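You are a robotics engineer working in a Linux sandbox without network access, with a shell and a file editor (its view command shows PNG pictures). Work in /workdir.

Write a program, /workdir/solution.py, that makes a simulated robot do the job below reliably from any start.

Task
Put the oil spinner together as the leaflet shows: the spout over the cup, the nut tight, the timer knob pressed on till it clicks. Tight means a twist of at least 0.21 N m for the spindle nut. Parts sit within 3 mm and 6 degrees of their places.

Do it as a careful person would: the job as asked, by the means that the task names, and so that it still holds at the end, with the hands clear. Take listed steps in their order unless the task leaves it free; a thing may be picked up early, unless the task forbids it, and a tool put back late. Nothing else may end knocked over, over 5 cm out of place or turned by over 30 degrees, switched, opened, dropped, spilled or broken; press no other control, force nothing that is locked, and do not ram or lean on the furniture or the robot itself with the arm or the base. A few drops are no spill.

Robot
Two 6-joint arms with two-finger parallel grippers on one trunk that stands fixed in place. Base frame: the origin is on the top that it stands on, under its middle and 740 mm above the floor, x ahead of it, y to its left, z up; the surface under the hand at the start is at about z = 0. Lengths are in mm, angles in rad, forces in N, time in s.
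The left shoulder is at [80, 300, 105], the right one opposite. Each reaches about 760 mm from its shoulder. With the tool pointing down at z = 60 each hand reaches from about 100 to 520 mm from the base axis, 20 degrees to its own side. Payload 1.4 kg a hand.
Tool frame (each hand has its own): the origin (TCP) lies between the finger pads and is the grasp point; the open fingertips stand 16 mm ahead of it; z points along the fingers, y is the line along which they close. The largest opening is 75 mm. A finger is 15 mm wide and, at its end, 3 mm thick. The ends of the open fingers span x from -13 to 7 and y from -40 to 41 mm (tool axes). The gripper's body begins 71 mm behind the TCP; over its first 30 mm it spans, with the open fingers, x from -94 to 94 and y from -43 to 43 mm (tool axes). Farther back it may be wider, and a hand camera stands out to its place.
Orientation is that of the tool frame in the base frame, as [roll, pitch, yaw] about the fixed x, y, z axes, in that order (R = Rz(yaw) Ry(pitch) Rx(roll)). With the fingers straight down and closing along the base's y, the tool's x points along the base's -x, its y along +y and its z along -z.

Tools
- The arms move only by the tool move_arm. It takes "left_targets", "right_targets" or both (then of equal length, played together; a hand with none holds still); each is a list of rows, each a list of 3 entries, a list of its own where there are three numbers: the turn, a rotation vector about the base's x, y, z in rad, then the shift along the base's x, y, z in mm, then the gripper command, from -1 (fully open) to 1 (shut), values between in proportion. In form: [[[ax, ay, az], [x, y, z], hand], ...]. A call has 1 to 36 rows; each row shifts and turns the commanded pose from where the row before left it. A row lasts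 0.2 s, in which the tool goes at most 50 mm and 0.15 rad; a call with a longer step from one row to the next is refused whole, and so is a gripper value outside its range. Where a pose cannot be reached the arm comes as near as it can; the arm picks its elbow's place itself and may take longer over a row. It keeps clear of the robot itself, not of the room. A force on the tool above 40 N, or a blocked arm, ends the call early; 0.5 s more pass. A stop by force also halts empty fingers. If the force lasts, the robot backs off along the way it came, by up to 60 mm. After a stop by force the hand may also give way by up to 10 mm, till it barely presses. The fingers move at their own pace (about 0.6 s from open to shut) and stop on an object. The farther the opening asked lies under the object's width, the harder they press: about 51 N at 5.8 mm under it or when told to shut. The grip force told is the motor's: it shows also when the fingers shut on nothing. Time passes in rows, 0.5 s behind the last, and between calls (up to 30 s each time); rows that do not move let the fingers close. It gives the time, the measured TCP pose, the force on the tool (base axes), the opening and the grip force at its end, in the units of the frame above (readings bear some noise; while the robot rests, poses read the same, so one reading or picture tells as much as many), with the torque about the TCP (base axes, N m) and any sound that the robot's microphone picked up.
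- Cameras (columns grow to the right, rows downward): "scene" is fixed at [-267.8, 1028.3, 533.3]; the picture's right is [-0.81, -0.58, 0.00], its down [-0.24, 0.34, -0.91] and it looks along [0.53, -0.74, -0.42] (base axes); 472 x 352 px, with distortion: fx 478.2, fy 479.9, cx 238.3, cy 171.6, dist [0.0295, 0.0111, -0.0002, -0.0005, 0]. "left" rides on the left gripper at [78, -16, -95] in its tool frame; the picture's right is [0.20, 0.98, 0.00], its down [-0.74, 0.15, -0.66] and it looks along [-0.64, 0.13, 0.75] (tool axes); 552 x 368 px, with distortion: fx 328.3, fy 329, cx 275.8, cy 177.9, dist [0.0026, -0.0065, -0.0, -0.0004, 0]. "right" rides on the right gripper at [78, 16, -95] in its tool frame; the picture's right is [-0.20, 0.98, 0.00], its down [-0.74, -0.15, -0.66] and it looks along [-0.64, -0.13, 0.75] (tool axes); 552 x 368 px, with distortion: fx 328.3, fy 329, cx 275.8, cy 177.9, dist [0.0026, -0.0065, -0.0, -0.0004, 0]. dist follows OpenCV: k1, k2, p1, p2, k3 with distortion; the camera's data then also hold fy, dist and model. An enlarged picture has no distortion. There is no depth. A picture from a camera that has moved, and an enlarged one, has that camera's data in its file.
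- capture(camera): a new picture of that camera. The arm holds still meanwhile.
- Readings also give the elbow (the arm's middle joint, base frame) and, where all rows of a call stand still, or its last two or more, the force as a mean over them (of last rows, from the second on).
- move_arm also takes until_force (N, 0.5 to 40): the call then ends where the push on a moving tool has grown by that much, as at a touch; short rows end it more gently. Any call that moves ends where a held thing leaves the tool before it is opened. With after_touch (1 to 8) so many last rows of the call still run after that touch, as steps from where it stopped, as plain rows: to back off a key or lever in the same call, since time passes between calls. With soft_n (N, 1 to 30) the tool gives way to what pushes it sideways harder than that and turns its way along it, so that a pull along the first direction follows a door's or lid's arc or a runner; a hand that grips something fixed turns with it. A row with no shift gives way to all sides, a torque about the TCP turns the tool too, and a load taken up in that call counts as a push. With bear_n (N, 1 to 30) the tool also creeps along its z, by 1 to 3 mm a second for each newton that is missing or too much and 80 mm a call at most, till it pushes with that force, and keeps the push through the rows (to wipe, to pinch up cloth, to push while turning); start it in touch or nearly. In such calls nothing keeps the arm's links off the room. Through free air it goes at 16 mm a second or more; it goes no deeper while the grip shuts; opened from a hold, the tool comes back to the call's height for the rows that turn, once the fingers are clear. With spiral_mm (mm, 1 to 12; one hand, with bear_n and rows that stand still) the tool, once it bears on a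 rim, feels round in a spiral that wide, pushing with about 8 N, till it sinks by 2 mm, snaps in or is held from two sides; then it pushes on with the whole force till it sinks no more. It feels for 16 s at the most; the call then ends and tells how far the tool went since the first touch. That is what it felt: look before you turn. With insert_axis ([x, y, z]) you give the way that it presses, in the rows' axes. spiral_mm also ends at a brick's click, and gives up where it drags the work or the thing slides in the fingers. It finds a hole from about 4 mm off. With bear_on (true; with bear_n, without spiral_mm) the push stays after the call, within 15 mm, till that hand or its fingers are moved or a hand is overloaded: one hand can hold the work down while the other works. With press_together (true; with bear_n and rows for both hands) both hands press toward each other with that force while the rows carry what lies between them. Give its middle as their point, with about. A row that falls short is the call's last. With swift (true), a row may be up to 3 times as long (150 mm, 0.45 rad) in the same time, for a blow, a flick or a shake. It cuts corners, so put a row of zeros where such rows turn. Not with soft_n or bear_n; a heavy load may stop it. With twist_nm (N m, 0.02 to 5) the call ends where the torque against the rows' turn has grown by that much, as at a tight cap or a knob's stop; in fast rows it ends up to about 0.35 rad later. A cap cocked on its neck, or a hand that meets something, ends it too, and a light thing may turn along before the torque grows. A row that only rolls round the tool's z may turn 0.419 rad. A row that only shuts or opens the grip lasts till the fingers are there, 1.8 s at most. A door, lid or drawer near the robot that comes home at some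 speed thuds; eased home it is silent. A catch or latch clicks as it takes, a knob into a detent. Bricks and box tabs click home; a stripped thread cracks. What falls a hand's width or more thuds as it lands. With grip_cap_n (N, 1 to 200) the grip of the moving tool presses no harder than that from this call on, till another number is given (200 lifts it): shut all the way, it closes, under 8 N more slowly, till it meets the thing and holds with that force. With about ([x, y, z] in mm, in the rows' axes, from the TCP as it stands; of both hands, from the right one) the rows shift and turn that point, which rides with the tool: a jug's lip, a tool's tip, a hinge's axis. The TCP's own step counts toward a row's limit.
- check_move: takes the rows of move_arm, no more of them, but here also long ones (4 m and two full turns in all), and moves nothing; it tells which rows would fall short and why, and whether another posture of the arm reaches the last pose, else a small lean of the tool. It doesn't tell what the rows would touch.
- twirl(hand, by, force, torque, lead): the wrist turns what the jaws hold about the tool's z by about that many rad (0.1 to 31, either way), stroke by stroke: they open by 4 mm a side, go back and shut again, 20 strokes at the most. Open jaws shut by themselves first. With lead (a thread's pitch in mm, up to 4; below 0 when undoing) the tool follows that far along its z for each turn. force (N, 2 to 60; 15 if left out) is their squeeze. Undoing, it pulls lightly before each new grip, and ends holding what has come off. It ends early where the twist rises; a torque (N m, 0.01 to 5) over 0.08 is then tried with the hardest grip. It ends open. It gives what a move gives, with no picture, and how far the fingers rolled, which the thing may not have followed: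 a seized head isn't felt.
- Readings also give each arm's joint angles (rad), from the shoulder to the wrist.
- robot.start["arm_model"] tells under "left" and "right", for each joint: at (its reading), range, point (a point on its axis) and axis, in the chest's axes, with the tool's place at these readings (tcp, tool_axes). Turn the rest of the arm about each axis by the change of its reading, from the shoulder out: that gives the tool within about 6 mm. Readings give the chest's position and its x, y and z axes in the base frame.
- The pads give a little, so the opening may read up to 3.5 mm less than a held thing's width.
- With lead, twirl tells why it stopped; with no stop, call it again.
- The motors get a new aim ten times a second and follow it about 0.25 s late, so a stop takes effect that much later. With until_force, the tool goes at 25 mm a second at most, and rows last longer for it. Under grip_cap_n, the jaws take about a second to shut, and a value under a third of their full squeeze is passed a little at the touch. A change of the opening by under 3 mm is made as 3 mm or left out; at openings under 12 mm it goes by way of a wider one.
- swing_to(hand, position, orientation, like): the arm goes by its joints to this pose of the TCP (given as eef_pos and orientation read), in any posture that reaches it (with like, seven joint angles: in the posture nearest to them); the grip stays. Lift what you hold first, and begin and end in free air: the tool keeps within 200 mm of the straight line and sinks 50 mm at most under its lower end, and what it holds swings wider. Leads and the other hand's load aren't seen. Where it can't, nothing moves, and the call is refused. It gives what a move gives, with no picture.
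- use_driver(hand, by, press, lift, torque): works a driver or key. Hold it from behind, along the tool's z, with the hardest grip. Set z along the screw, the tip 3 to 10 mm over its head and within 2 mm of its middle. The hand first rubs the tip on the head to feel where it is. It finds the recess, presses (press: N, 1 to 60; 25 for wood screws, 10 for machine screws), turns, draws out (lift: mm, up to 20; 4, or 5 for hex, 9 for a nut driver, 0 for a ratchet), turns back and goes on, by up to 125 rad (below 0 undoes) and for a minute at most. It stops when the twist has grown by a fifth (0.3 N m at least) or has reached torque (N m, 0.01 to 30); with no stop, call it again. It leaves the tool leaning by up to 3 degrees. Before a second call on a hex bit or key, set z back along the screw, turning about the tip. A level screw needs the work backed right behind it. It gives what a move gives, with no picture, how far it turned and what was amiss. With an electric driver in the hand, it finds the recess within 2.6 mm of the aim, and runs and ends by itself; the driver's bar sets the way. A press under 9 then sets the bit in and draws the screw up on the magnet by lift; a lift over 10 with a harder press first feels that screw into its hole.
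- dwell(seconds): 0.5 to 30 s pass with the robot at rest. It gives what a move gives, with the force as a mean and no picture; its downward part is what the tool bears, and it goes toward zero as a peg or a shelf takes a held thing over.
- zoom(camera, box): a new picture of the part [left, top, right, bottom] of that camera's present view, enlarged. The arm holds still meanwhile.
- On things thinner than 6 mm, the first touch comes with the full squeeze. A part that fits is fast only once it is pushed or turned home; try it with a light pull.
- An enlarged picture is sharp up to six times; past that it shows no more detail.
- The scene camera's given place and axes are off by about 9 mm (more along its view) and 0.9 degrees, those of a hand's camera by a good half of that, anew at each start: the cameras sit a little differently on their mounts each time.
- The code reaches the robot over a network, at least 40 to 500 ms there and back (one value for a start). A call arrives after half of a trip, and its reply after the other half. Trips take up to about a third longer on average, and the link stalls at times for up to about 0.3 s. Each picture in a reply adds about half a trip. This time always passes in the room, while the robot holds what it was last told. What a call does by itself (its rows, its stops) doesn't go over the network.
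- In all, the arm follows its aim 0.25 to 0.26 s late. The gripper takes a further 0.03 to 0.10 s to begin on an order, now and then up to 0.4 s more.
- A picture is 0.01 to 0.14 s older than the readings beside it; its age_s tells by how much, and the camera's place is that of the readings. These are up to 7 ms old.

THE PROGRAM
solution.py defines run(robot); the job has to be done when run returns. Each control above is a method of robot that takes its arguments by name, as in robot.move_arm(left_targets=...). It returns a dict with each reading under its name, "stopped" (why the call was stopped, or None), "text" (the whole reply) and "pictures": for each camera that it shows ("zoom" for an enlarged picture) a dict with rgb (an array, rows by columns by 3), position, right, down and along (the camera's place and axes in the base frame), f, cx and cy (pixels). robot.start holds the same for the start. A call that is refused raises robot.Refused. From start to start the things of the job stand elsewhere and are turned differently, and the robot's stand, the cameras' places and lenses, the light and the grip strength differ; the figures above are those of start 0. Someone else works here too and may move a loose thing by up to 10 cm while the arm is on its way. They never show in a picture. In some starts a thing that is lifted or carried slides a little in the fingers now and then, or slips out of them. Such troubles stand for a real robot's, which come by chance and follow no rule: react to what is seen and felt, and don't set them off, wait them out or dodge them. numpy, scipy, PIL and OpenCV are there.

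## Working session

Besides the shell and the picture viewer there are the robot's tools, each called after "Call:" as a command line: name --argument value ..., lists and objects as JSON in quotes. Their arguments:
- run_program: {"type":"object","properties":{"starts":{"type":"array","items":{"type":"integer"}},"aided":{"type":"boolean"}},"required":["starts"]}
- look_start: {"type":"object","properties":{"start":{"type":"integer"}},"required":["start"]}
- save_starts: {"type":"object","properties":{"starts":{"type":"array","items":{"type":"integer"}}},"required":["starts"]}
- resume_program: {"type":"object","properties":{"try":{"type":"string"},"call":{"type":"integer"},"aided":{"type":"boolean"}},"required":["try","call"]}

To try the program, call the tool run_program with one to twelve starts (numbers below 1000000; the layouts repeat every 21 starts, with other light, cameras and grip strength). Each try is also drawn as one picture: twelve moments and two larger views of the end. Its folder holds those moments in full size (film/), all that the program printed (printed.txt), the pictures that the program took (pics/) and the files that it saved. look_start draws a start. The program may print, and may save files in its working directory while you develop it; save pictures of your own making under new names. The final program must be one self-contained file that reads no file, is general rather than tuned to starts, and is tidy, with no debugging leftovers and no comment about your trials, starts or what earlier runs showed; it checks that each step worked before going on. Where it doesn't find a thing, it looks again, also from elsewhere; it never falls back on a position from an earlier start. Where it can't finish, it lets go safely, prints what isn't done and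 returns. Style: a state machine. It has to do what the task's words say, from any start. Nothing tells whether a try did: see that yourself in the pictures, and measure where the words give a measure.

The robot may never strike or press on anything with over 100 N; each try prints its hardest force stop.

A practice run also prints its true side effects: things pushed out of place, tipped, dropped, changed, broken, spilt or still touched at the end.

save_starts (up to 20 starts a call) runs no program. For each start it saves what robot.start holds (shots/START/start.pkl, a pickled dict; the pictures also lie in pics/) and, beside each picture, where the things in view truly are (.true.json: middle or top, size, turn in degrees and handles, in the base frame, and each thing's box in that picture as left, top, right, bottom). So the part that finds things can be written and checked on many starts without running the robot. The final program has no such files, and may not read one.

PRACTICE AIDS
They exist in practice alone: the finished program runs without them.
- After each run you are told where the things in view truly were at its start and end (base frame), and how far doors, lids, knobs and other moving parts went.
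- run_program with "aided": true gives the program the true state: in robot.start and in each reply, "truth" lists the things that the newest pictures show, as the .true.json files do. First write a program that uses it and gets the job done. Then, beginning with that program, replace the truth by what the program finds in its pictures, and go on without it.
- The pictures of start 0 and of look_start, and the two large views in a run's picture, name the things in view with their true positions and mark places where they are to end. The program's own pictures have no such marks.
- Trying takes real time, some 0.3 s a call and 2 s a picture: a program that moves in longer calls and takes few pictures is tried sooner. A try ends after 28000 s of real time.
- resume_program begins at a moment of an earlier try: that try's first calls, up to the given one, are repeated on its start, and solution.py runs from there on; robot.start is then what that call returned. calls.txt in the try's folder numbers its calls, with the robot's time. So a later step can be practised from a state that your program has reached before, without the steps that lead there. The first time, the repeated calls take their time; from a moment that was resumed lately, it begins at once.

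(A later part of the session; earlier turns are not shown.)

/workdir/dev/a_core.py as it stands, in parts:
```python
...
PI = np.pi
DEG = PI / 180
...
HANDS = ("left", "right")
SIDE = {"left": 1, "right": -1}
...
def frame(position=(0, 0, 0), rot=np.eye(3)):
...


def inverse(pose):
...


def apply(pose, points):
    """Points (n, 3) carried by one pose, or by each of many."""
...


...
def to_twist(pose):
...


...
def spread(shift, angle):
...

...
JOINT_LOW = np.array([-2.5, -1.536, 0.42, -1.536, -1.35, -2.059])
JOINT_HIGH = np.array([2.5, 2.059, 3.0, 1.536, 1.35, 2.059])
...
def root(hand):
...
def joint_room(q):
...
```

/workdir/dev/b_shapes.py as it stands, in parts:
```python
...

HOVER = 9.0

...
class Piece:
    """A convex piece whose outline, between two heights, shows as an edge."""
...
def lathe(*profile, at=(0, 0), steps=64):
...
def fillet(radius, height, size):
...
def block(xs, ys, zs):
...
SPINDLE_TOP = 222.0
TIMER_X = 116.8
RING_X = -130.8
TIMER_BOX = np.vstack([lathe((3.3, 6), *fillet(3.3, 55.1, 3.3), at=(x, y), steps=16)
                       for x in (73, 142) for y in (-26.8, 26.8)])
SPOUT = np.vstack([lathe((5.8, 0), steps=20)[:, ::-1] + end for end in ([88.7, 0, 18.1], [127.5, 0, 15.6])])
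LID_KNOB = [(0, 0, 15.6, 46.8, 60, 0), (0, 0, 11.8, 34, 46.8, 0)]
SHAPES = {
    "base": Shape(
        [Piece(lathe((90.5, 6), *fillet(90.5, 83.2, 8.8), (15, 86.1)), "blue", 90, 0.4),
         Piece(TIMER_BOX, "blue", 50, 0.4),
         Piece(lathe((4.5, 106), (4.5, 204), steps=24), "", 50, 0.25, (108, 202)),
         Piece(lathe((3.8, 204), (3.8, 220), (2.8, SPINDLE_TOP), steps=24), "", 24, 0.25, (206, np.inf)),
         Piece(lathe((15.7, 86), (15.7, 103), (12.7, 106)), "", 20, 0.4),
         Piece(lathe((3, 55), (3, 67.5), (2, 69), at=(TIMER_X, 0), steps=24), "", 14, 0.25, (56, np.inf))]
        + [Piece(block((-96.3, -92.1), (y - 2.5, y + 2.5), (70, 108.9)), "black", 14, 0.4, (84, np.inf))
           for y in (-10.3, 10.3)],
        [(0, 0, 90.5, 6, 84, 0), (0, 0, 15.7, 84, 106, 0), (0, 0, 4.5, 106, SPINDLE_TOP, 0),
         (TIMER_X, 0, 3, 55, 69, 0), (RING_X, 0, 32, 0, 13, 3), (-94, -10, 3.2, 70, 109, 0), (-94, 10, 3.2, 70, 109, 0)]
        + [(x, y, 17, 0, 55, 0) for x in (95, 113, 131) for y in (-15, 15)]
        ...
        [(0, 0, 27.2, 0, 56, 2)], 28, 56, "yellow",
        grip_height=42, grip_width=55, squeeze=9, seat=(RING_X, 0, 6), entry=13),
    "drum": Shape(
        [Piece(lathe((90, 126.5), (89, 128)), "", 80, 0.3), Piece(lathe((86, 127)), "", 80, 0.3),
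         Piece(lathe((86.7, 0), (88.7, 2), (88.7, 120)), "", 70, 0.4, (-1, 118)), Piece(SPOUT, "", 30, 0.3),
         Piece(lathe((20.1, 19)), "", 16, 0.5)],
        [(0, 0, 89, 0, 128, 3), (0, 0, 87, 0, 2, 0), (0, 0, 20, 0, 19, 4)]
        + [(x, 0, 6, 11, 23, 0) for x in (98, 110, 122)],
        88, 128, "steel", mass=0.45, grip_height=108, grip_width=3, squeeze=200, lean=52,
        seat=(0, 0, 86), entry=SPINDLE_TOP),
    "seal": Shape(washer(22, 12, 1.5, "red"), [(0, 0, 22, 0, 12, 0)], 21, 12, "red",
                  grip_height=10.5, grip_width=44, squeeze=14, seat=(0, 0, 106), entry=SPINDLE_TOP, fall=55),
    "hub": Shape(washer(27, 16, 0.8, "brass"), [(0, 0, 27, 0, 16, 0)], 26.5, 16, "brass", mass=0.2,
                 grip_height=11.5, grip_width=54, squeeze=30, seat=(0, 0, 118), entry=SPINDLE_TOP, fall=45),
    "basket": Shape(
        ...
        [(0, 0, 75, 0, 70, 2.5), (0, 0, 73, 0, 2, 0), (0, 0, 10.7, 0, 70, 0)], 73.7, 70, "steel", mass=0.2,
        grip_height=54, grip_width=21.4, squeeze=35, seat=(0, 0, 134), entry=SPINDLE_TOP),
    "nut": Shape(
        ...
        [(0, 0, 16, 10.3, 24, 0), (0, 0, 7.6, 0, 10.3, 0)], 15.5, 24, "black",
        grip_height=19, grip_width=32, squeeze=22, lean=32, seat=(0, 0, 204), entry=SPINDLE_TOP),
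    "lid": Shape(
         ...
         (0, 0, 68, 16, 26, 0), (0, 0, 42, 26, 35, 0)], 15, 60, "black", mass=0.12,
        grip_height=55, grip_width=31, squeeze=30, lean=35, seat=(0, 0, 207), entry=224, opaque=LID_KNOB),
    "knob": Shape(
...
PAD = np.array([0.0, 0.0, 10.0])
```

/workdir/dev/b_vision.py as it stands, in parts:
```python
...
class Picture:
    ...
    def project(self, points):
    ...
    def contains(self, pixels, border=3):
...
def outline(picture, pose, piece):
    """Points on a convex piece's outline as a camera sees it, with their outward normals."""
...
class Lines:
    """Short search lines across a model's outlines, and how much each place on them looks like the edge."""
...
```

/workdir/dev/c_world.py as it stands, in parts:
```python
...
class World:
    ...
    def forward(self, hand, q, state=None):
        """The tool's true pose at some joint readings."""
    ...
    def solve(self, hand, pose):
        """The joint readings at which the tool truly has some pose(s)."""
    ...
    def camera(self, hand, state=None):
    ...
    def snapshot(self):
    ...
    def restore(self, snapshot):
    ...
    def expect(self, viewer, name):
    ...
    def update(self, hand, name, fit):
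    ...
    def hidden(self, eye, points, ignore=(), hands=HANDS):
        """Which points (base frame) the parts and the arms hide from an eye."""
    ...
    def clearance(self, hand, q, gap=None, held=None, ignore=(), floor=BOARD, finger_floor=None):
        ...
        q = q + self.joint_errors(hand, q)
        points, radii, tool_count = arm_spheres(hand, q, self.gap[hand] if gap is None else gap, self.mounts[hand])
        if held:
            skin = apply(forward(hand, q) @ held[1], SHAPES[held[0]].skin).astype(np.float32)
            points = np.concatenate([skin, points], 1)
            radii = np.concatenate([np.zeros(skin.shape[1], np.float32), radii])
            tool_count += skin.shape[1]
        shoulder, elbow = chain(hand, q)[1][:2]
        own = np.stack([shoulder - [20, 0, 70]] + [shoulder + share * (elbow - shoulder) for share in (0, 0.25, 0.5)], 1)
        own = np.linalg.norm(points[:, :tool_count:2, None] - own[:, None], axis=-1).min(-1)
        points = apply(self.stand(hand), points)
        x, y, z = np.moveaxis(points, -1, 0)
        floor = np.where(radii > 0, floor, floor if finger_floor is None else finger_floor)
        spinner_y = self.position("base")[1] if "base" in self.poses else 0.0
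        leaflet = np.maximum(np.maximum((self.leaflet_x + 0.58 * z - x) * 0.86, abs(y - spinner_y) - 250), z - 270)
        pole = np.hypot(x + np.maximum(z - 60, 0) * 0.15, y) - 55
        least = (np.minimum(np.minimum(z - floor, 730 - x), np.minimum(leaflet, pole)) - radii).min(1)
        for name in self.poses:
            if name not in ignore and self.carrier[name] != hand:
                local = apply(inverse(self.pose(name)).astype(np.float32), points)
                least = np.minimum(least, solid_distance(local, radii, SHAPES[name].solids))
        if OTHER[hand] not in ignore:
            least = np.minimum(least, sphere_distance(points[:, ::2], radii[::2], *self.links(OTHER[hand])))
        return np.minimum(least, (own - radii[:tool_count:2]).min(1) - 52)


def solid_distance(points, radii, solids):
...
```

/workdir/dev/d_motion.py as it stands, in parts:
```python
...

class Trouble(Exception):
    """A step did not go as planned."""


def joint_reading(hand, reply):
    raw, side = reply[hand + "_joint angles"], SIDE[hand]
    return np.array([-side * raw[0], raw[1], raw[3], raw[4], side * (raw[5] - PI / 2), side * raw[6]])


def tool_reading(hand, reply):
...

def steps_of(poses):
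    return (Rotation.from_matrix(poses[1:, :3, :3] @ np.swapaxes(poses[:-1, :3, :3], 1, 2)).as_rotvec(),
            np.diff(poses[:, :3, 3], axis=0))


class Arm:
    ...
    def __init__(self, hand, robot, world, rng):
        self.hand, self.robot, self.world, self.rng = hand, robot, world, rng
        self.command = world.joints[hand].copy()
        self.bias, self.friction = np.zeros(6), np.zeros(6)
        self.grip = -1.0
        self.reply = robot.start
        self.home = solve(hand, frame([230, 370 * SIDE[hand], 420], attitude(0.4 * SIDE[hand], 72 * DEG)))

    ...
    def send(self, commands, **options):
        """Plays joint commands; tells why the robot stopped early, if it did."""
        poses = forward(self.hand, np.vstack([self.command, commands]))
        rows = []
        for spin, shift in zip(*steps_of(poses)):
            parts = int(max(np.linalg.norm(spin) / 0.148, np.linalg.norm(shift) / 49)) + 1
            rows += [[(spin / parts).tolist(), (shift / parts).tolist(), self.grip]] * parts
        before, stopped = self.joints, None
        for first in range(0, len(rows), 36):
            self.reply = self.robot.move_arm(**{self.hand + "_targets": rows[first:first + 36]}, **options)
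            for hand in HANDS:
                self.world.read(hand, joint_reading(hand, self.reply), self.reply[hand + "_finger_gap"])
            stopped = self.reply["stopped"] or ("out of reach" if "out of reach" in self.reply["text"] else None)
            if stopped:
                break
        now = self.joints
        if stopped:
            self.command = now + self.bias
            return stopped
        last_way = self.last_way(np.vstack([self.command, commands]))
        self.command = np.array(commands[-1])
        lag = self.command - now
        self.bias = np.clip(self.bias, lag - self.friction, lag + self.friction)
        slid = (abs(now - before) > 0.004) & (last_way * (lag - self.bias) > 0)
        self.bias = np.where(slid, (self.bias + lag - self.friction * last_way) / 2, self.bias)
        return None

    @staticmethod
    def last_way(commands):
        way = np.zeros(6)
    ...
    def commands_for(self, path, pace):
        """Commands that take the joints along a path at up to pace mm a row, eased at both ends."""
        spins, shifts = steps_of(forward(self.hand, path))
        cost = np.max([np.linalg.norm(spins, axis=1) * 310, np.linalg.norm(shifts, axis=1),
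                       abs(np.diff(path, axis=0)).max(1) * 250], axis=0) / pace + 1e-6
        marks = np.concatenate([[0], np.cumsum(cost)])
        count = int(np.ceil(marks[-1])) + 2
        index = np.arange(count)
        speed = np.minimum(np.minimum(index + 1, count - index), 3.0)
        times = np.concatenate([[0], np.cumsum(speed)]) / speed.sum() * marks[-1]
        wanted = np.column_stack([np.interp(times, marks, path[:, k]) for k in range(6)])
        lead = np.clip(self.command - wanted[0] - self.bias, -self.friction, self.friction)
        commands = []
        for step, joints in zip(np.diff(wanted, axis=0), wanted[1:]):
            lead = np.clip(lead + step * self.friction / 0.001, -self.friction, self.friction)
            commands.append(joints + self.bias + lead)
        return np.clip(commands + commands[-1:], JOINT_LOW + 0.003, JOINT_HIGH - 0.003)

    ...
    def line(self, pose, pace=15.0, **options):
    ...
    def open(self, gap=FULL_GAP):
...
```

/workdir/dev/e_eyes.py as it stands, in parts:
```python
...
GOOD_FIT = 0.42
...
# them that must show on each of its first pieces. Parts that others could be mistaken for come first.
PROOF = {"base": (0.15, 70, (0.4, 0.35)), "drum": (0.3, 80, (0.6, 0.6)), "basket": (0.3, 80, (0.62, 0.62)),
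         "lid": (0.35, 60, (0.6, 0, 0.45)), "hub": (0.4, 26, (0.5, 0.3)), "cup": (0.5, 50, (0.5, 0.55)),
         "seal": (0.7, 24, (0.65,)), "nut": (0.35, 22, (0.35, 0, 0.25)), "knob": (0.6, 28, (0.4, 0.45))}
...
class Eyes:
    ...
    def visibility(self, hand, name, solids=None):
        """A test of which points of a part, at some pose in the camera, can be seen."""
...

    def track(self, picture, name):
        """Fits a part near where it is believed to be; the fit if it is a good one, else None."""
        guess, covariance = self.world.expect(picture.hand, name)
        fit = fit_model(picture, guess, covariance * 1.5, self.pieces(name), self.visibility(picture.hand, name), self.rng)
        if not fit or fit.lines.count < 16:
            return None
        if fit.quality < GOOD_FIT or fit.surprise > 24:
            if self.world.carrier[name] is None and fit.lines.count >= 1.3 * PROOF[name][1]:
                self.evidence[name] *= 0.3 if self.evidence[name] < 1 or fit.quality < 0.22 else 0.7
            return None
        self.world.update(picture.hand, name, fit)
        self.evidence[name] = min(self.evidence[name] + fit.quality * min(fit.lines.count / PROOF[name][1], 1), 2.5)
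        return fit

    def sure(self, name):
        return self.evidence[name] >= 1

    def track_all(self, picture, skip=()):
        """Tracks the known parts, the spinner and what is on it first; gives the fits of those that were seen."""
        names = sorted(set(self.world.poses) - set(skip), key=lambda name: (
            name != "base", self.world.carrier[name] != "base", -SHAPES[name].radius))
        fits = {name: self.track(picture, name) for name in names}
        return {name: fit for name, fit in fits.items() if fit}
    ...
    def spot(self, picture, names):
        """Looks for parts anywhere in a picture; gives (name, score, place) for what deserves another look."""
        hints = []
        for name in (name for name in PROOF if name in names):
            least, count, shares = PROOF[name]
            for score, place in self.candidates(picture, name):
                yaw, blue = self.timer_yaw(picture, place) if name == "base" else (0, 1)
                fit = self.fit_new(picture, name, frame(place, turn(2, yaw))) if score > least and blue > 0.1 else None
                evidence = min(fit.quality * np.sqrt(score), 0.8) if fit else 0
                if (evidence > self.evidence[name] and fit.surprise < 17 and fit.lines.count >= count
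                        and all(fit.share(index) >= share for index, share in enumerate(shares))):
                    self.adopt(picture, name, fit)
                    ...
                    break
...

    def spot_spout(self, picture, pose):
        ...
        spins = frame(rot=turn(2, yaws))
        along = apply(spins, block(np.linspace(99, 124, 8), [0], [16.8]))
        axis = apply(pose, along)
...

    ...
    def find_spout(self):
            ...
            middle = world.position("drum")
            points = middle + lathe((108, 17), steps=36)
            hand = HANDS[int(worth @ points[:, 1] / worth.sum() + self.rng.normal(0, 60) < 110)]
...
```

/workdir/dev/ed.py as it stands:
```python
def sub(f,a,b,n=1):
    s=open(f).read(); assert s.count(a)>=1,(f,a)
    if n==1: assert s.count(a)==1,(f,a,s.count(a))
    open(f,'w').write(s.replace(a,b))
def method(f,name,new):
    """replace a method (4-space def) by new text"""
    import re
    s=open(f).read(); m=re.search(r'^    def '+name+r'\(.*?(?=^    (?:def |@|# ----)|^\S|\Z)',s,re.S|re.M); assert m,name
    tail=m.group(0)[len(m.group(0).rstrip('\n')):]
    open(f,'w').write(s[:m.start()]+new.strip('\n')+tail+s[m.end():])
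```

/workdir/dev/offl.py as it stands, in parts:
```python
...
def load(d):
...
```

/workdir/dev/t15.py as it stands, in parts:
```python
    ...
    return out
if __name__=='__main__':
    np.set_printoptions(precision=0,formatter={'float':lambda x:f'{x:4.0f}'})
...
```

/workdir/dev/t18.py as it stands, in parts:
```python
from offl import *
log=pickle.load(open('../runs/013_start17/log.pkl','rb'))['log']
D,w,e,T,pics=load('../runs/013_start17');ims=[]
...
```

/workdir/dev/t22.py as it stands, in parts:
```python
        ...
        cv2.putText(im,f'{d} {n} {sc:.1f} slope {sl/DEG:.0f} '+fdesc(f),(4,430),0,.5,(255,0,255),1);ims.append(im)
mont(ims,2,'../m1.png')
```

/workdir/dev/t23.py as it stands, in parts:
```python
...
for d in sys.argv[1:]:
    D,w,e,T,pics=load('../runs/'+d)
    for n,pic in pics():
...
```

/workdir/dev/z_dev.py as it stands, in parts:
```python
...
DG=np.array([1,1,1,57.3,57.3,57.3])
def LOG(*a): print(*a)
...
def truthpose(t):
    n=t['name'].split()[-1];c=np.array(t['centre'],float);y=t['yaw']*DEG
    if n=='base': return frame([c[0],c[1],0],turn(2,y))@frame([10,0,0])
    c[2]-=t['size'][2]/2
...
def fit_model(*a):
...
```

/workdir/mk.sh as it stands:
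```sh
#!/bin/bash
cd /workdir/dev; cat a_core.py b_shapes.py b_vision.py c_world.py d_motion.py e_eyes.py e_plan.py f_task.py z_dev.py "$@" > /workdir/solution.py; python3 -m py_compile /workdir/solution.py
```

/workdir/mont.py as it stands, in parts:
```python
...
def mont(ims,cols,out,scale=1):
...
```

```bash
cd /workdir/dev; python3 - <<'E'
from ed import *
f='b_shapes.py'
sub(f,'''Piece(lathe((90.5, 6), *fillet(90.5, 83.2, 8.8), (15, 86.1)), "blue", 90, 0.4)''','''Piece(lathe((90.2, 8), *fillet(90.2, 84.3, 9)), "blue", 90, 0.4)''')
sub(f,'lathe((4.5, 106), (4.5, 204), steps=24), "", 50, 0.25, (108, 202)','lathe((4.7, 109), (4.7, 204), steps=24), "", 50, 0.25, (111, 202)')
sub(f,'lathe((3.8, 204), (3.8, 220), (2.8, SPINDLE_TOP)','lathe((3.7, 204), (3.7, 220), (2.7, SPINDLE_TOP)')
sub(f,'lathe((15.7, 86), (15.7, 103), (12.7, 106))','lathe((15.1, 85), (15.1, 104.4), (10.5, 109))')
sub(f,'''[Piece(block((-96.3, -92.1), (y - 2.5, y + 2.5), (70, 108.9)), "black", 14, 0.4, (84, np.inf))
           for y in (-10.3, 10.3)]''','''[Piece(PRONG * [1, side, 1], "black", 14, 0.4, (84, np.inf)) for side in (1, -1)]''')
sub(f,'LID_KNOB = ','PRONG = np.vstack([block((-96.1, -91.4), (7.6, 12.6), (70, 96.9)), block((-96.1, -91.4), (11, 12.6), [102.9])])\nLID_KNOB = ')
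sub(f,'''[(0, 0, 90.5, 6, 84, 0), (0, 0, 15.7, 84, 106, 0), (0, 0, 4.5, 106, SPINDLE_TOP, 0),
         (TIMER_X, 0, 3, 55, 69, 0), (RING_X, 0, 32, 0, 13, 3), (-94, -10, 3.2, 70, 109, 0), (-94, 10, 3.2, 70, 109, 0)]''','''[(0, 0, 90.2, 6, 78, 0), (0, 0, 84, 78, 84.5, 0), (0, 0, 15, 84, 107, 0), (0, 0, 4.5, 107, SPINDLE_TOP, 0),
         (TIMER_X, 0, 3, 55, 69, 0), (RING_X, 0, 32, 0, 15, 3), (-94, -10, 3.2, 70, 103, 0), (-94, 10, 3.2, 70, 103, 0)]''')
sub(f,'RING_X = -130.8','RING_X = -130.0')
sub(f,'seat=(RING_X, 0, 6), entry=13','seat=(RING_X, 0, 8), entry=16')
sub(f,'seat=(0, 0, 86)','seat=(0, 0, 85)');sub(f,'seat=(0, 0, 106)','seat=(0, 0, 109)');sub(f,'seat=(0, 0, 118)','seat=(0, 0, 121)');sub(f,'seat=(0, 0, 134)','seat=(0, 0, 137)');sub(f,'seat=(0, 0, 207), entry=224','seat=(0, 0, 206), entry=224');sub(f,'seat=(0, 0, 204)','seat=(0, 0, 207)')
sub('off.py','frame([10,0,0])','frame([6.5,0,0])');sub('z_dev.py','frame([10,0,0])','frame([6.5,0,0])')
E
cat > t24.py <<'E'
from offl import *
import itertools
def bundle(name,pieces,p,runs,cond,its=4,least=45):
    obs=[]
    for d in runs:
        D,w,e,T,pics=load('../runs/'+d)
        for n,pic in pics():
            if name not in w.poses or not cond(w,n,d): continue
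            g,cov=w.expect(pic.hand,name);cov=cov*2+np.diag(spread(1,.3)**2)
            f=fit_model(pic,g,cov,pieces(p),e.visibility(pic.hand,name),e.rng)
            if f and f.quality>.42 and f.lines.count>least: obs.append([pic,g,cov,f.pose,w.snapshot(),dict(w.joints),dict(w.gap),w,e,d,n])
    print(len(obs))
    for it in range(its):
        Hs=np.eye(len(p))/3**2;b=np.zeros(len(p));qs=[]
        for o in obs:
            pic,g,cov,pose,snap,j,gp,w,e=o[:9];w.restore(snap);w.joints=j;w.gap=gp;P=pieces(p)
            f=fit_model(pic,g,cov,P,e.visibility(pic.hand,name),e.rng)
            if not f: continue
            o[3]=f.pose
            L=Lines(pic,f.pose,P,e.visibility(pic.hand,name),cov*1e-4,8)
            if L.count<least*.7: continue
            od=L.strength*np.exp(-.5*(L.offsets/(2.5*L.noise[:,None]))**2);k=od.argmax(1).clip(1,len(L.offsets)-2);r=np.arange(L.count);wt=od[r,k]/L.noise**2
            a,c,dd=(L.slope[r,k+i] for i in(-1,0,1));fo=L.offsets[k]+np.clip((dd-a)/(2*(2*c-a-dd)+1e-9),-.5,.5)
            def sup(P):
                out=np.zeros(L.count)
                for i,pc in enumerate(P):
                    m=L.which==i
                    if m.any(): out[m]=(L.normals[m]@pic.project(apply(f.pose,pc.points)).T).max(1)
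                return out
            s0=sup(P);J=np.array([(sup(pieces(p+.2*v))-s0)/.2 for v in np.eye(len(p))]).T
            A=np.hstack([J,L.jacobian]);Hh=(A.T*wt)@A/3;bb=(A.T*wt)@fo/3;n=len(p);Pi=np.linalg.inv(cov);Hh[n:,n:]+=Pi;bb[n:]+=Pi@to_twist(inverse(f.pose)@g)
            K=Hh[:n,n:]@np.linalg.inv(Hh[n:,n:]);Hs+=Hh[:n,:n]-K@Hh[n:,:n];b+=bb[:n]-K@bb[n:];qs.append(f.quality)
        p=p+np.linalg.solve(Hs,b)*1.3;print(np.round(p,1),np.mean(qs).round(3),flush=True)
    print(np.sqrt(np.diag(np.linalg.inv(Hs))).round(2));return p,obs
def show(obs,P,at,k0,out='../m1.png',num=6):
    c=[];ims=[]
    for o in obs:
        pic,pose,w=o[0],o[3],o[7];w.restore(o[4]);w.joints=o[5];w.gap=o[6];q=apply(pose,[at]);u=pic.project(q)[0];sc=pic.focal[0]/q[0,2];sl=np.arcsin(-q[0]@pose[:3,2]/np.linalg.norm(q));cam=w.camera(pic.hand)
        if q[0,2]>0 and pic.contains(u,15) and not w.hidden(cam[None,:3,3],apply(cam@pose,[at]))[0]: c.append((sc*np.cos(sl),o,u,sc,sl))
    pick=[]
    for r in sorted(c,key=lambda r:-r[0]):
        if all(abs(r[4]-x[4])>.08 or r[1][9]!=x[1][9] for x in pick): pick.append(r)
    for _,o,u,sc,sl in pick[:num]:
        p=o[0];k=k0/sc;M=np.array([[k,0,200-k*u[0]],[0,k,160-k*u[1]]]);im=(cv2.warpAffine(p.rgb,M,(400,320),flags=cv2.INTER_CUBIC).clip(0,1)**.7*255).astype(np.uint8)
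        for pc in P:
            for v in p.project(apply(o[3],outline(p,o[3],Piece(pc.points,'',120,.2,pc.heights))[0])): cv2.circle(im,tuple(np.int32(M@[*v,1])),1,(255,0,0),-1)
        cv2.putText(im,f'{o[9]} {o[10]} {sc:.1f} slope {sl/DEG:.0f}',(4,310),0,.5,(255,0,255),1);ims.append(im)
    mont(ims,3,out)
if __name__=='__main__':
    def pieces(p):
        z0,z1,x1,r,rn,hn,rw,rb=p;P=list(SHAPES['drum'].pieces)
        P[3]=Piece(np.vstack([lathe((r,0),steps=20)[:,::-1]+end for end in ([88.7,0,z0],[x1,0,z1])]),'',30,.3)
        P[4]=Piece(lathe((rn,hn)),'',16,.5);P[2]=Piece(lathe((rw-rb,0),(rw,rb),(rw,120)),'',70,.4,(-1,118));return P
    p,obs=bundle('drum',pieces,np.array([18.1,15.6,127.5,5.8,20.1,19,88.7,2]),['013_start8','013_start0','013_start17','013_start3','012_start8','012_start2'],lambda w,n,d:n>60)
    show(obs,pieces(p),[112,0,16],4)
E
OMP_NUM_THREADS=2 timeout 400 python3 t24.py
```

```text
87
[ 17.5  15.1 128.2   6.1  20.   18.8  89.    3.1] 0.781
[ 17.3  14.9 128.3   5.9  19.9  18.4  89.    3.3] 0.784
[ 17.1  14.5 128.3   5.9  19.8  18.1  89.    3.2] 0.787
[ 16.8  14.2 128.3   5.8  19.6  18.   89.    3.3] 0.784
[0.6 0.6 0.3 0.1 0.1 0.5 0.1 0.2]
```

View /workdir/m1.png

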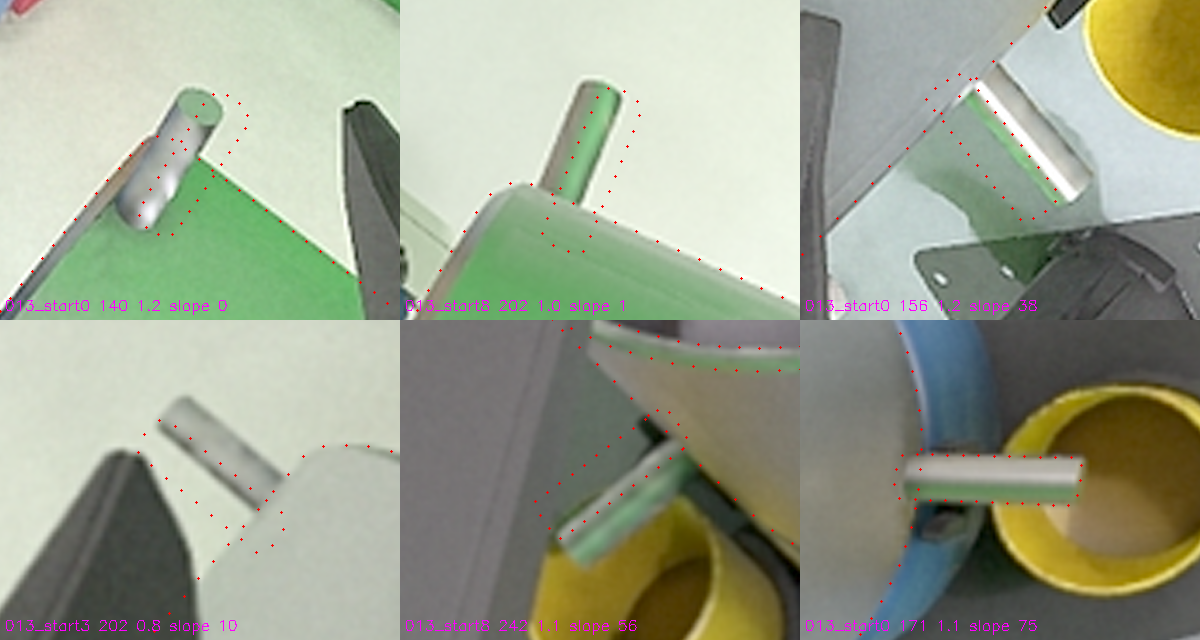

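```bash
cd /workdir/dev; sed -i 's/np.array(\[18.1,15.6,127.5,5.8,20.1,19,88.7,2\])/np.array([10.5,7.5,128,5.8,19.8,18,89,3])/; s/cov=cov\*2+np.diag(spread(1,.3)\*\*2)/cov=cov*2+np.diag(spread(1,[.3,.3,3 if name=="drum" else .3])**2)/; s/\[112,0,16\]/[112,0,9]/' t24.py; OMP_NUM_THREADS=2 timeout 400 python3 t24.py
```

```text
86
[  9.6   8.5 128.4   5.8  19.6  17.6  89.    3.3] 0.804
[  9.8   8.4 128.4   5.8  19.5  17.3  89.    3.3] 0.803
[  9.8   8.5 128.5   5.8  19.3  16.5  89.1   3.2] 0.804
[  9.8   8.5 128.4   5.8  19.2  16.3  89.    3.4] 0.803
[0.4 0.3 0.2 0.1 0.1 0.5 0.1 0.2]
```

View /workdir/m1.png

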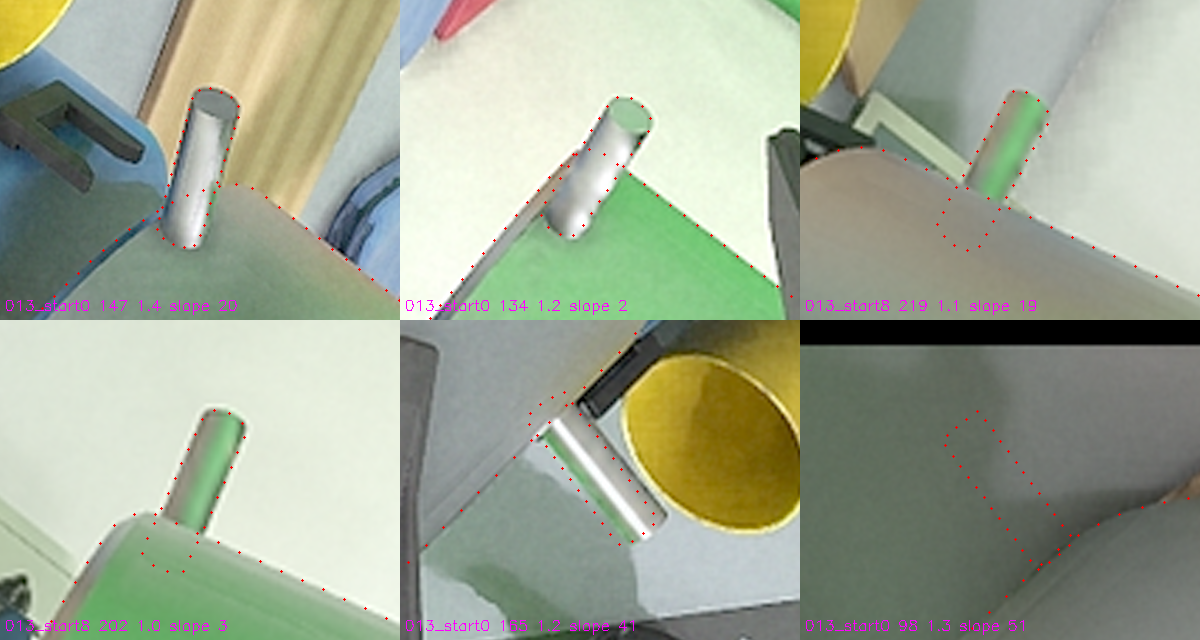

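```bash
cd /workdir/dev; python3 - <<'E'
from ed import *
f='b_shapes.py'
sub(f,'([88.7, 0, 18.1], [127.5, 0, 15.6])','([88.7, 0, 9.6], [128.3, 0, 8.6])')
sub(f,'lathe((86.7, 0), (88.7, 2), (88.7, 120))','lathe((85.8, 0), (89, 3.2), (89, 120))')
sub(f,'lathe((20.1, 19))','lathe((19.4, 16.8))')
sub(f,'(0, 0, 20, 0, 19, 4)]','(0, 0, 19.5, 0, 17, 3)]');sub(f,'(x, 0, 6, 11, 23, 0)','(x, 0, 6, 3, 15, 0)')
sub(f,'HOVER = 9.0','HOVER = 8.0')
f='e_eyes.py'
sub(f,'[0], [16.8])','[0], [9])');sub(f,'lathe((108, 17), steps=36)','lathe((108, 10), steps=36)')
sub(f,'blue > 0.1','blue > 0.03');sub(f,'"base": (0.15, 70, (0.4, 0.35))','"base": (0.15, 70, (0.33, 0.33))')
method(f,'track','''
    def track(self, picture, name):
        """Fits a part near where it is believed to be; the fit if it is a good one, else None."""
        world, visible = self.world, self.visibility(picture.hand, name)
        guess, covariance = world.expect(picture.hand, name)
        fit = fit_model(picture, guess, covariance * 1.5, self.pieces(name), visible, self.rng)
        if not fit or fit.lines.count < 16:
            return None
        if world.carrier[name] in HANDS and (fit.quality < 0.55 or fit.surprise > 24):
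            slide = world.about_pads(name, spread(7, 7))
            slid = fit_model(picture, guess, covariance + slide, self.pieces(name), visible, self.rng)
            if slid and slid.lines.count >= 20 and slid.quality > max(0.55, fit.quality + 0.12 * (fit.surprise <= 24) - 0.02):
                world.loosen(name, slide)
                fit = slid
        if fit.quality < GOOD_FIT or fit.surprise > 24:
            if world.carrier[name] is None and fit.lines.count >= 1.3 * PROOF[name][1]:
                self.evidence[name] *= 0.3 if self.evidence[name] < 1 or fit.quality < 0.22 else 0.7
            return None
        world.update(picture.hand, name, fit)
        self.evidence[name] = min(self.evidence[name] + fit.quality * min(fit.lines.count / PROOF[name][1], 1), 2.5)
        return fit
''')
f='c_world.py'
method(f,'loosen','''
    def loosen(self, name, covariance):
        self.covariance[self.slots[name], self.slots[name]] += covariance

    def about_pads(self, name, doubt):
        """The covariance that a held part's pose gets from sliding and turning between the finger pads."""
        pads = apply(inverse(self.poses[name]), [PAD])[0]
        lever = np.eye(6)
        lever[:3, 3:] = np.cross(pads, np.eye(3)).T
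        return lever @ np.diag(doubt ** 2) @ lever.T
''')
sub(f,'''        own = np.stack([shoulder - [20, 0, 70]] + [shoulder + share * (elbow - shoulder) for share in (0, 0.25, 0.5)], 1)
        own = np.linalg.norm(points[:, :tool_count:2, None] - own[:, None], axis=-1).min(-1)
''','''        upper = np.stack([shoulder + share * (elbow - shoulder) for share in (0, 0.25, 0.5)], 1)
        own = np.linalg.norm(points[:, :tool_count:2, None] - upper[:, None], axis=-1).min(-1) - 54
        foot = solid_distance(points[:, :tool_count], radii[:tool_count], [(*root(hand)[:2], 98, -50, 60, 0)])
''')
sub(f,'return np.minimum(least, (own - radii[:tool_count:2]).min(1) - 52)','return np.minimum(np.minimum(least, foot), (own - radii[:tool_count:2]).min(1))')
f='d_motion.py'
sub(f,'''    raw, side = reply[hand + "_joint angles"], SIDE[hand]
    return np.array([-side * raw[0], raw[1], raw[3], raw[4], side * (raw[5] - PI / 2), side * raw[6]])
''','''    """The joint angles; the reading of the pose tells them more finely than their own."""
    raw, side = reply[hand + "_joint angles"], SIDE[hand]
    coarse = np.array([-side * raw[0], raw[1], raw[3], raw[4], side * (raw[5] - PI / 2), side * raw[6]])
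    fine = solve(hand, tool_reading(hand, reply))
    return fine if abs(fine - coarse).max() < 0.01 else coarse
''')
sub(f,'''def steps_of(poses):''','''def offset(poses, goal):
    """How far poses are from a goal: the shift of the origin and the turn, in the outer frame's axes."""
    spin = Rotation.from_matrix(poses[..., :3, :3] @ goal[:3, :3].T).as_rotvec()
    return np.concatenate([poses[..., :3, 3] - goal[:3, 3], spin], -1)


def steps_of(poses):''')
sub(f,'''class Trouble(Exception):''','''JOINT_SCATTER = 0.003
JOINT_CHOICES = np.arange(1, 64)[:, None] >> np.arange(6) & 1


class Trouble(Exception):''')
sub(f,'''        last_way = self.last_way(np.vstack([self.command, commands]))
        self.command = np.array(commands[-1])
        lag = self.command - now
        self.bias = np.clip(self.bias, lag - self.friction, lag + self.friction)
        slid = (abs(now - before) > 0.004) & (last_way * (lag - self.bias) > 0)
        self.bias = np.where(slid, (self.bias + lag - self.friction * last_way) / 2, self.bias)
        return None
''','''        last_way = self.last_way(np.vstack([self.command, commands]))
        self.command = np.array(commands[-1])
        if not self.touching:
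            lag = self.command - now
            slid = (abs(now - before) > 0.003) & (last_way * (lag - self.bias) > 0)
            self.bias = np.where(slid, (self.bias + lag - self.friction * last_way) / 2,
                                 (self.bias + np.clip(self.bias, lag - self.friction, lag + self.friction)) / 2)
            self.bias = np.clip(self.bias, lag - self.friction - JOINT_SCATTER, lag + self.friction + JOINT_SCATTER)
        return None
''')
sub(f,'''        self.grip = -1.0
''','''        self.grip, self.touching = -1.0, False
''')
sub(f,'''        lead = np.clip(self.command - wanted[0] - self.bias, -self.friction, self.friction)
''','''        still = np.ptp(path, axis=0) < JOINT_SCATTER
        wanted[:, still] = path[0, still]
        lead = np.clip(self.command - wanted[0] - self.bias, -self.friction, self.friction) * ~still
''')
method(f,'settle','''
    def settle(self, goal, tolerance, held=np.eye(4), tries=8):
        """Brings a frame that rides with the tool to a goal; tells whether it came within the tolerance (a twist).

        Every joint that moves comes to rest a little off, so the last corrections use as few as will do.
        """
        if np.linalg.norm(offset(self.tool @ held, goal) / spread(9, 5)) > 1:
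            self.line(goal @ inverse(held))
        for attempt in range(tries + 1):
            nudged = self.joints + 1e-4 * np.vstack([np.zeros(6), np.eye(6)])
            misses = offset(self.world.forward(self.hand, nudged) @ held, goal) / tolerance
            miss, slopes = misses[0], (misses[1:] - misses[0]).T / 1e-4 * JOINT_CHOICES[:, None]
            LOG("  settle", miss * tolerance * DG)
            if miss @ miss < 1 + attempt / 8 or attempt == tries:
                return miss @ miss < 2
            back = np.swapaxes(slopes, 1, 2)
            steps = -np.linalg.solve(back @ slopes + 40 * np.eye(6), back @ miss[:, None])
            left = ((miss + (slopes @ steps)[..., 0]) ** 2).sum(1) + 0.7 * JOINT_SCATTER ** 2 * (slopes ** 2).sum((1, 2))
            step = steps[np.argmin(left + 100 * (joint_room(self.joints + steps[..., 0]) < 0.004)), :, 0]
            command = self.joints + step + self.bias + self.friction * np.sign(step.round(4))
            stopped = self.send(np.clip([command] * 2, JOINT_LOW + 0.003, JOINT_HIGH - 0.003))
            if stopped:
                raise Trouble(f"the {self.hand} arm stopped: {stopped}")
''')
E
grep -n "loosen\|settle" *.py | grep -v "^t[0-9]\|^old"; OMP_NUM_THREADS=1 python3 t5.py 0 cup,drum,seal,hub,basket,nut,lid,knob > /tmp/p0.txt & OMP_NUM_THREADS=1 python3 t5.py 1 cup,drum,seal,hub,basket,nut,lid,knob > /tmp/p1.txt; wait; cat /tmp/p0.txt /tmp/p1.txt
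```

```text
c_world.py:110:    def loosen(self, name, covariance):
d_motion.py:147:    def settle(self, goal, tolerance, held=np.eye(4), tries=8):
d_motion.py:158:            LOG("  settle", miss * tolerance * DG)
e_eyes.py:92:                world.loosen(name, slide)
f_task.py:117:                arm.settle(world.pose(name) @ self.plan.grasp @ frame(-back * UP), 1.5)
f_task.py:120:        arm.settle(world.pose(name) @ self.plan.grasp, 0.9)
f_task.py:123:        world.loosen(name, spread(2, 3))
f_task.py:128:            world.loosen(name, spread(5, 8))
f_task.py:149:        arm.settle(self.tool_for(3 if on_spinner else 9), 1.2)
f_task.py:152:        world.loosen(name, spread(2, 1))
f_task.py:292:            world.loosen(self.part, spread(1, 1.5))
f_task.py:333:            self.arm.settle(self.tool_for(rise), 0.7 * tolerance, 12)
f_task.py:338:                self.world.loosen(self.part, spread(3, 4))
0 4: cup l35 m22; drum l50 m13; seal l25 m11; hub l30 m12; basket l35 m9; nut l30 m14; lid r55 m21; knob l-35 m4; 3s
2 -169: cup l10 m22; drum l50 m13; seal? hub l30 m12; basket l35 m9; nut l35 m13; lid r55 m21; knob l-30 m8; 2s
5 -10: cup l35 m22; drum l40 m11 via[429 352   8]; seal l30 m11; hub l30 m12; basket l45 m9; nut l30 m14; lid r45 m21; knob l40 m2 via[361  67 266]; 6s
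7 -163: cup l10 m22; drum l40 m12 via[430 467   8]; seal? hub l25 m12; basket r35 m9; nut l50 m8; lid r40 m21; knob l-5 m5 via[116   1  55]; 4s
10 13: cup r50 m19; drum l40 m11 via[480 203   8]; seal r25 m11; hub r30 m12; basket r35 m9; nut r25 m8; lid r40 m21; knob l-30 m5; 9s
14 -4: cup l35 m22; drum l40 m11 via[438 167   8]; seal? hub r30 m12; basket r35 m9; nut r30 m14; lid r40 m21; knob r-40 m3; 6s
17 159: cup l15 m19; drum l45 m16; seal l25 m9; hub l30 m12; basket r35 m9; nut r30 m14; lid r40 m21; knob l40 m6 via[240 -13 266]; 5s
19 -96: cup l40 m19; drum l45 m15; seal l25 m11; hub l25 m12; basket l35 m9; nut l30 m14; lid r60 m22; knob l-35 m5 via[309  46  55]; 5s
1 -93: cup l10 m22; drum l45 m15; seal l25 m11; hub l25 m12; basket l35 m9; nut l35 m13; lid l60 m22; knob l-35 m5 via[320  54  55]; 4s
3 160: cup l25 m20 via[230  50   4]; drum l50 m13; seal r25 m11; hub r25 m12; basket r35 m9; nut l50 m5; lid r40 m21; knob r-5 m5 via[166 -41  55]; 22s
6 -92: cup l10 m22; drum l45 m14 via[465 562   8]; seal l-20 m10 via[255  75   4]; hub l30 m12; basket l35 m9; nut l30 m14; lid r60 m22; knob l-35 m5 via[374  34  55]; 15s
8 -90: cup l40 m17; drum l45 m16; seal l25 m11; hub l10 m11 via[230  75   4]; basket l35 m9; nut l30 m14; lid r60 m22; knob l-30 m5 via[355  42  55]; 12s
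13 -86: cup? drum l45 m11 via[428 368   8]; seal r30 m11; hub r30 m12; basket r35 m9; nut r30 m14; lid r40 m21; knob l45 m6 via[357 -33 266]; 7s
15 0: cup l35 m22; drum l40 m14 via[465 405   8]; seal l30 m11; hub l25 m12; basket l35 m9; nut l45 m13; lid r50 m21; knob l-40 m3; 7s
18 172: cup? drum l50 m13; seal r40 m11; hub r30 m12; basket r35 m9; nut? lid r40 m21; knob r-30 m8; 2s
```

```bash
cd /workdir/dev; cat t15.py; cat > t25.py <<'E'
from t15 import *
np.set_printoptions(precision=2,suppress=True,linewidth=170)
for run,h in (('013_start8','left'),('013_start0','left'),('013_start17','left'),('013_start3','right')):
    X=[];Y=[];prev=None
    for n,cs,q,q2,r in track(run,h):
        P=forward(h,q2+1e-5*np.vstack([np.zeros(6),np.eye(6)]));J=(offset(P,P[0])[1:]/1e-5*[.001,.001,.001,1,1,1])
        tau=J@np.r_[r[h+'_contact_force'],r[h+'_ft_torque']];lag=cs[-1]-q2
        if prev is not None and abs(q2-prev[2]).max()<.04 and abs(lag).max()<.06: X.append(lag-prev[0]);Y.append(tau-prev[1])
        prev=lag,tau,q2
    X=np.array(X);Y=np.array(Y);print(run,len(X),'K',-(X*Y).sum(0)/(X*X).sum(0),'corr',np.array([np.corrcoef(X[:,k],Y[:,k])[0,1] for k in range(6)]))
E
OMP_NUM_THREADS=1 python3 t25.py; python3 - <<'E'
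import pickle
D=pickle.load(open('/workdir/runs/013_start8/log.pkl','rb'))
r=D['log'][160][2];print(r['text']);print(r.keys(),r['pictures'].keys())
E
```

```text
from offl import *
def track(run,h):
    log=pickle.load(open(f'../runs/{run}/log.pkl','rb'))['log'];q=joint_reading(h,log[0][2]);P=forward(h,q);out=[]
    for n,(c,k,r) in enumerate(log):
        if c!='move_arm': continue
        rows=k.get(h+'_targets');cs=[solve(h,P)]
        for row in rows or []:
            P=frame(P[:3,3]+row[1],Rotation.from_rotvec(row[0]).as_matrix()@P[:3,:3]);cs.append(solve(h,P))
        q2=joint_reading(h,r)
        out.append((n,np.array(cs),q,q2,r));q=q2
        pass
    return out
if __name__=='__main__':
    np.set_printoptions(precision=0,formatter={'float':lambda x:f'{x:4.0f}'})
    for n,cs,q,q2,r in track(sys.argv[1],sys.argv[2]):
        if int(sys.argv[3])<=n<=int(sys.argv[4]) and (len(cs)>1 or abs(q2-q).max()>.0015): print(f'{n:3d} r{len(cs)-1:2d} dc',(cs[-1]-cs[0])*1e3,'dq',(q2-q)*1e3,'lag',(cs[-1]-q2)*1e3)
013_start8 162 K [15.02  2.52 39.23 -1.25  0.11  1.82] corr [-0.26 -0.07 -0.85  0.05 -0.   -0.29]
013_start0 76 K [11.98 -2.18 45.72  2.92 -1.05  2.29] corr [-0.17  0.06 -0.83 -0.12  0.07 -0.35]
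013_start17 106 K [ 6.99 -8.66 47.41 -2.03  2.   -1.11] corr [-0.11  0.15 -0.87  0.05 -0.07  0.08]
013_start3 96 K [-1.01 -2.72 42.02  5.96  4.2  -0.6 ] corr [ 0.03  0.03 -0.73 -0.18 -0.16  0.07]
time: 275.5
left_eef_pos: [373.4, 311.0, 80.9]
left_orientation: [2.971, 0.597, 1.658]
left_contact_force: [-0.8, 1.1, 6.7]
left_ft_torque: [-0.06, 0.05, 0.01]
left_finger_gap: 54.2
left_gripper_force: 6.3
left_joint angles: [-0.225, 0.049, 0.0, 1.977, 1.002, 0.962, -1.621]
left_elbow: [92.1, 307.0, 369.0]
right_eef_pos: [225.1, 155.1, 123.4]
right_orientation: [2.534, 0.663, -2.875]
right_contact_force: [0.4, -0.4, 0.1]
right_ft_torque: [-0.05, 0.01, 0.0]
right_finger_gap: 75.0
right_gripper_force: 0.0
right_joint angles: [1.185, 0.215, 0.0, 1.824, 0.237, 1.625, 0.677]
right_elbow: [89.1, -228.9, 363.0]
left joints allow a turn about the tool's z of: [0.349, -3.84]
chest position: [-0.0, -0.1, 105.0]
chest axes: [[1.0, 0.0, 0.0001], [0.0, 1.0, 0.0001], [-0.0001, -0.0001, 1.0]]
dict_keys(['stopped', 'text', 'time', 'left_eef_pos', 'left_orientation', 'left_contact_force', 'left_ft_torque', 'left_finger_gap', 'left_gripper_force', 'left_joint angles', 'left_elbow', 'right_eef_pos', 'right_orientation', 'right_contact_force', 'right_ft_torque', 'right_finger_gap', 'right_gripper_force', 'right_joint angles', 'right_elbow', "left joints allow a turn about the tool's z of", 'chest position', 'chest axes', 'truth', 'pictures']) dict_keys([])
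```

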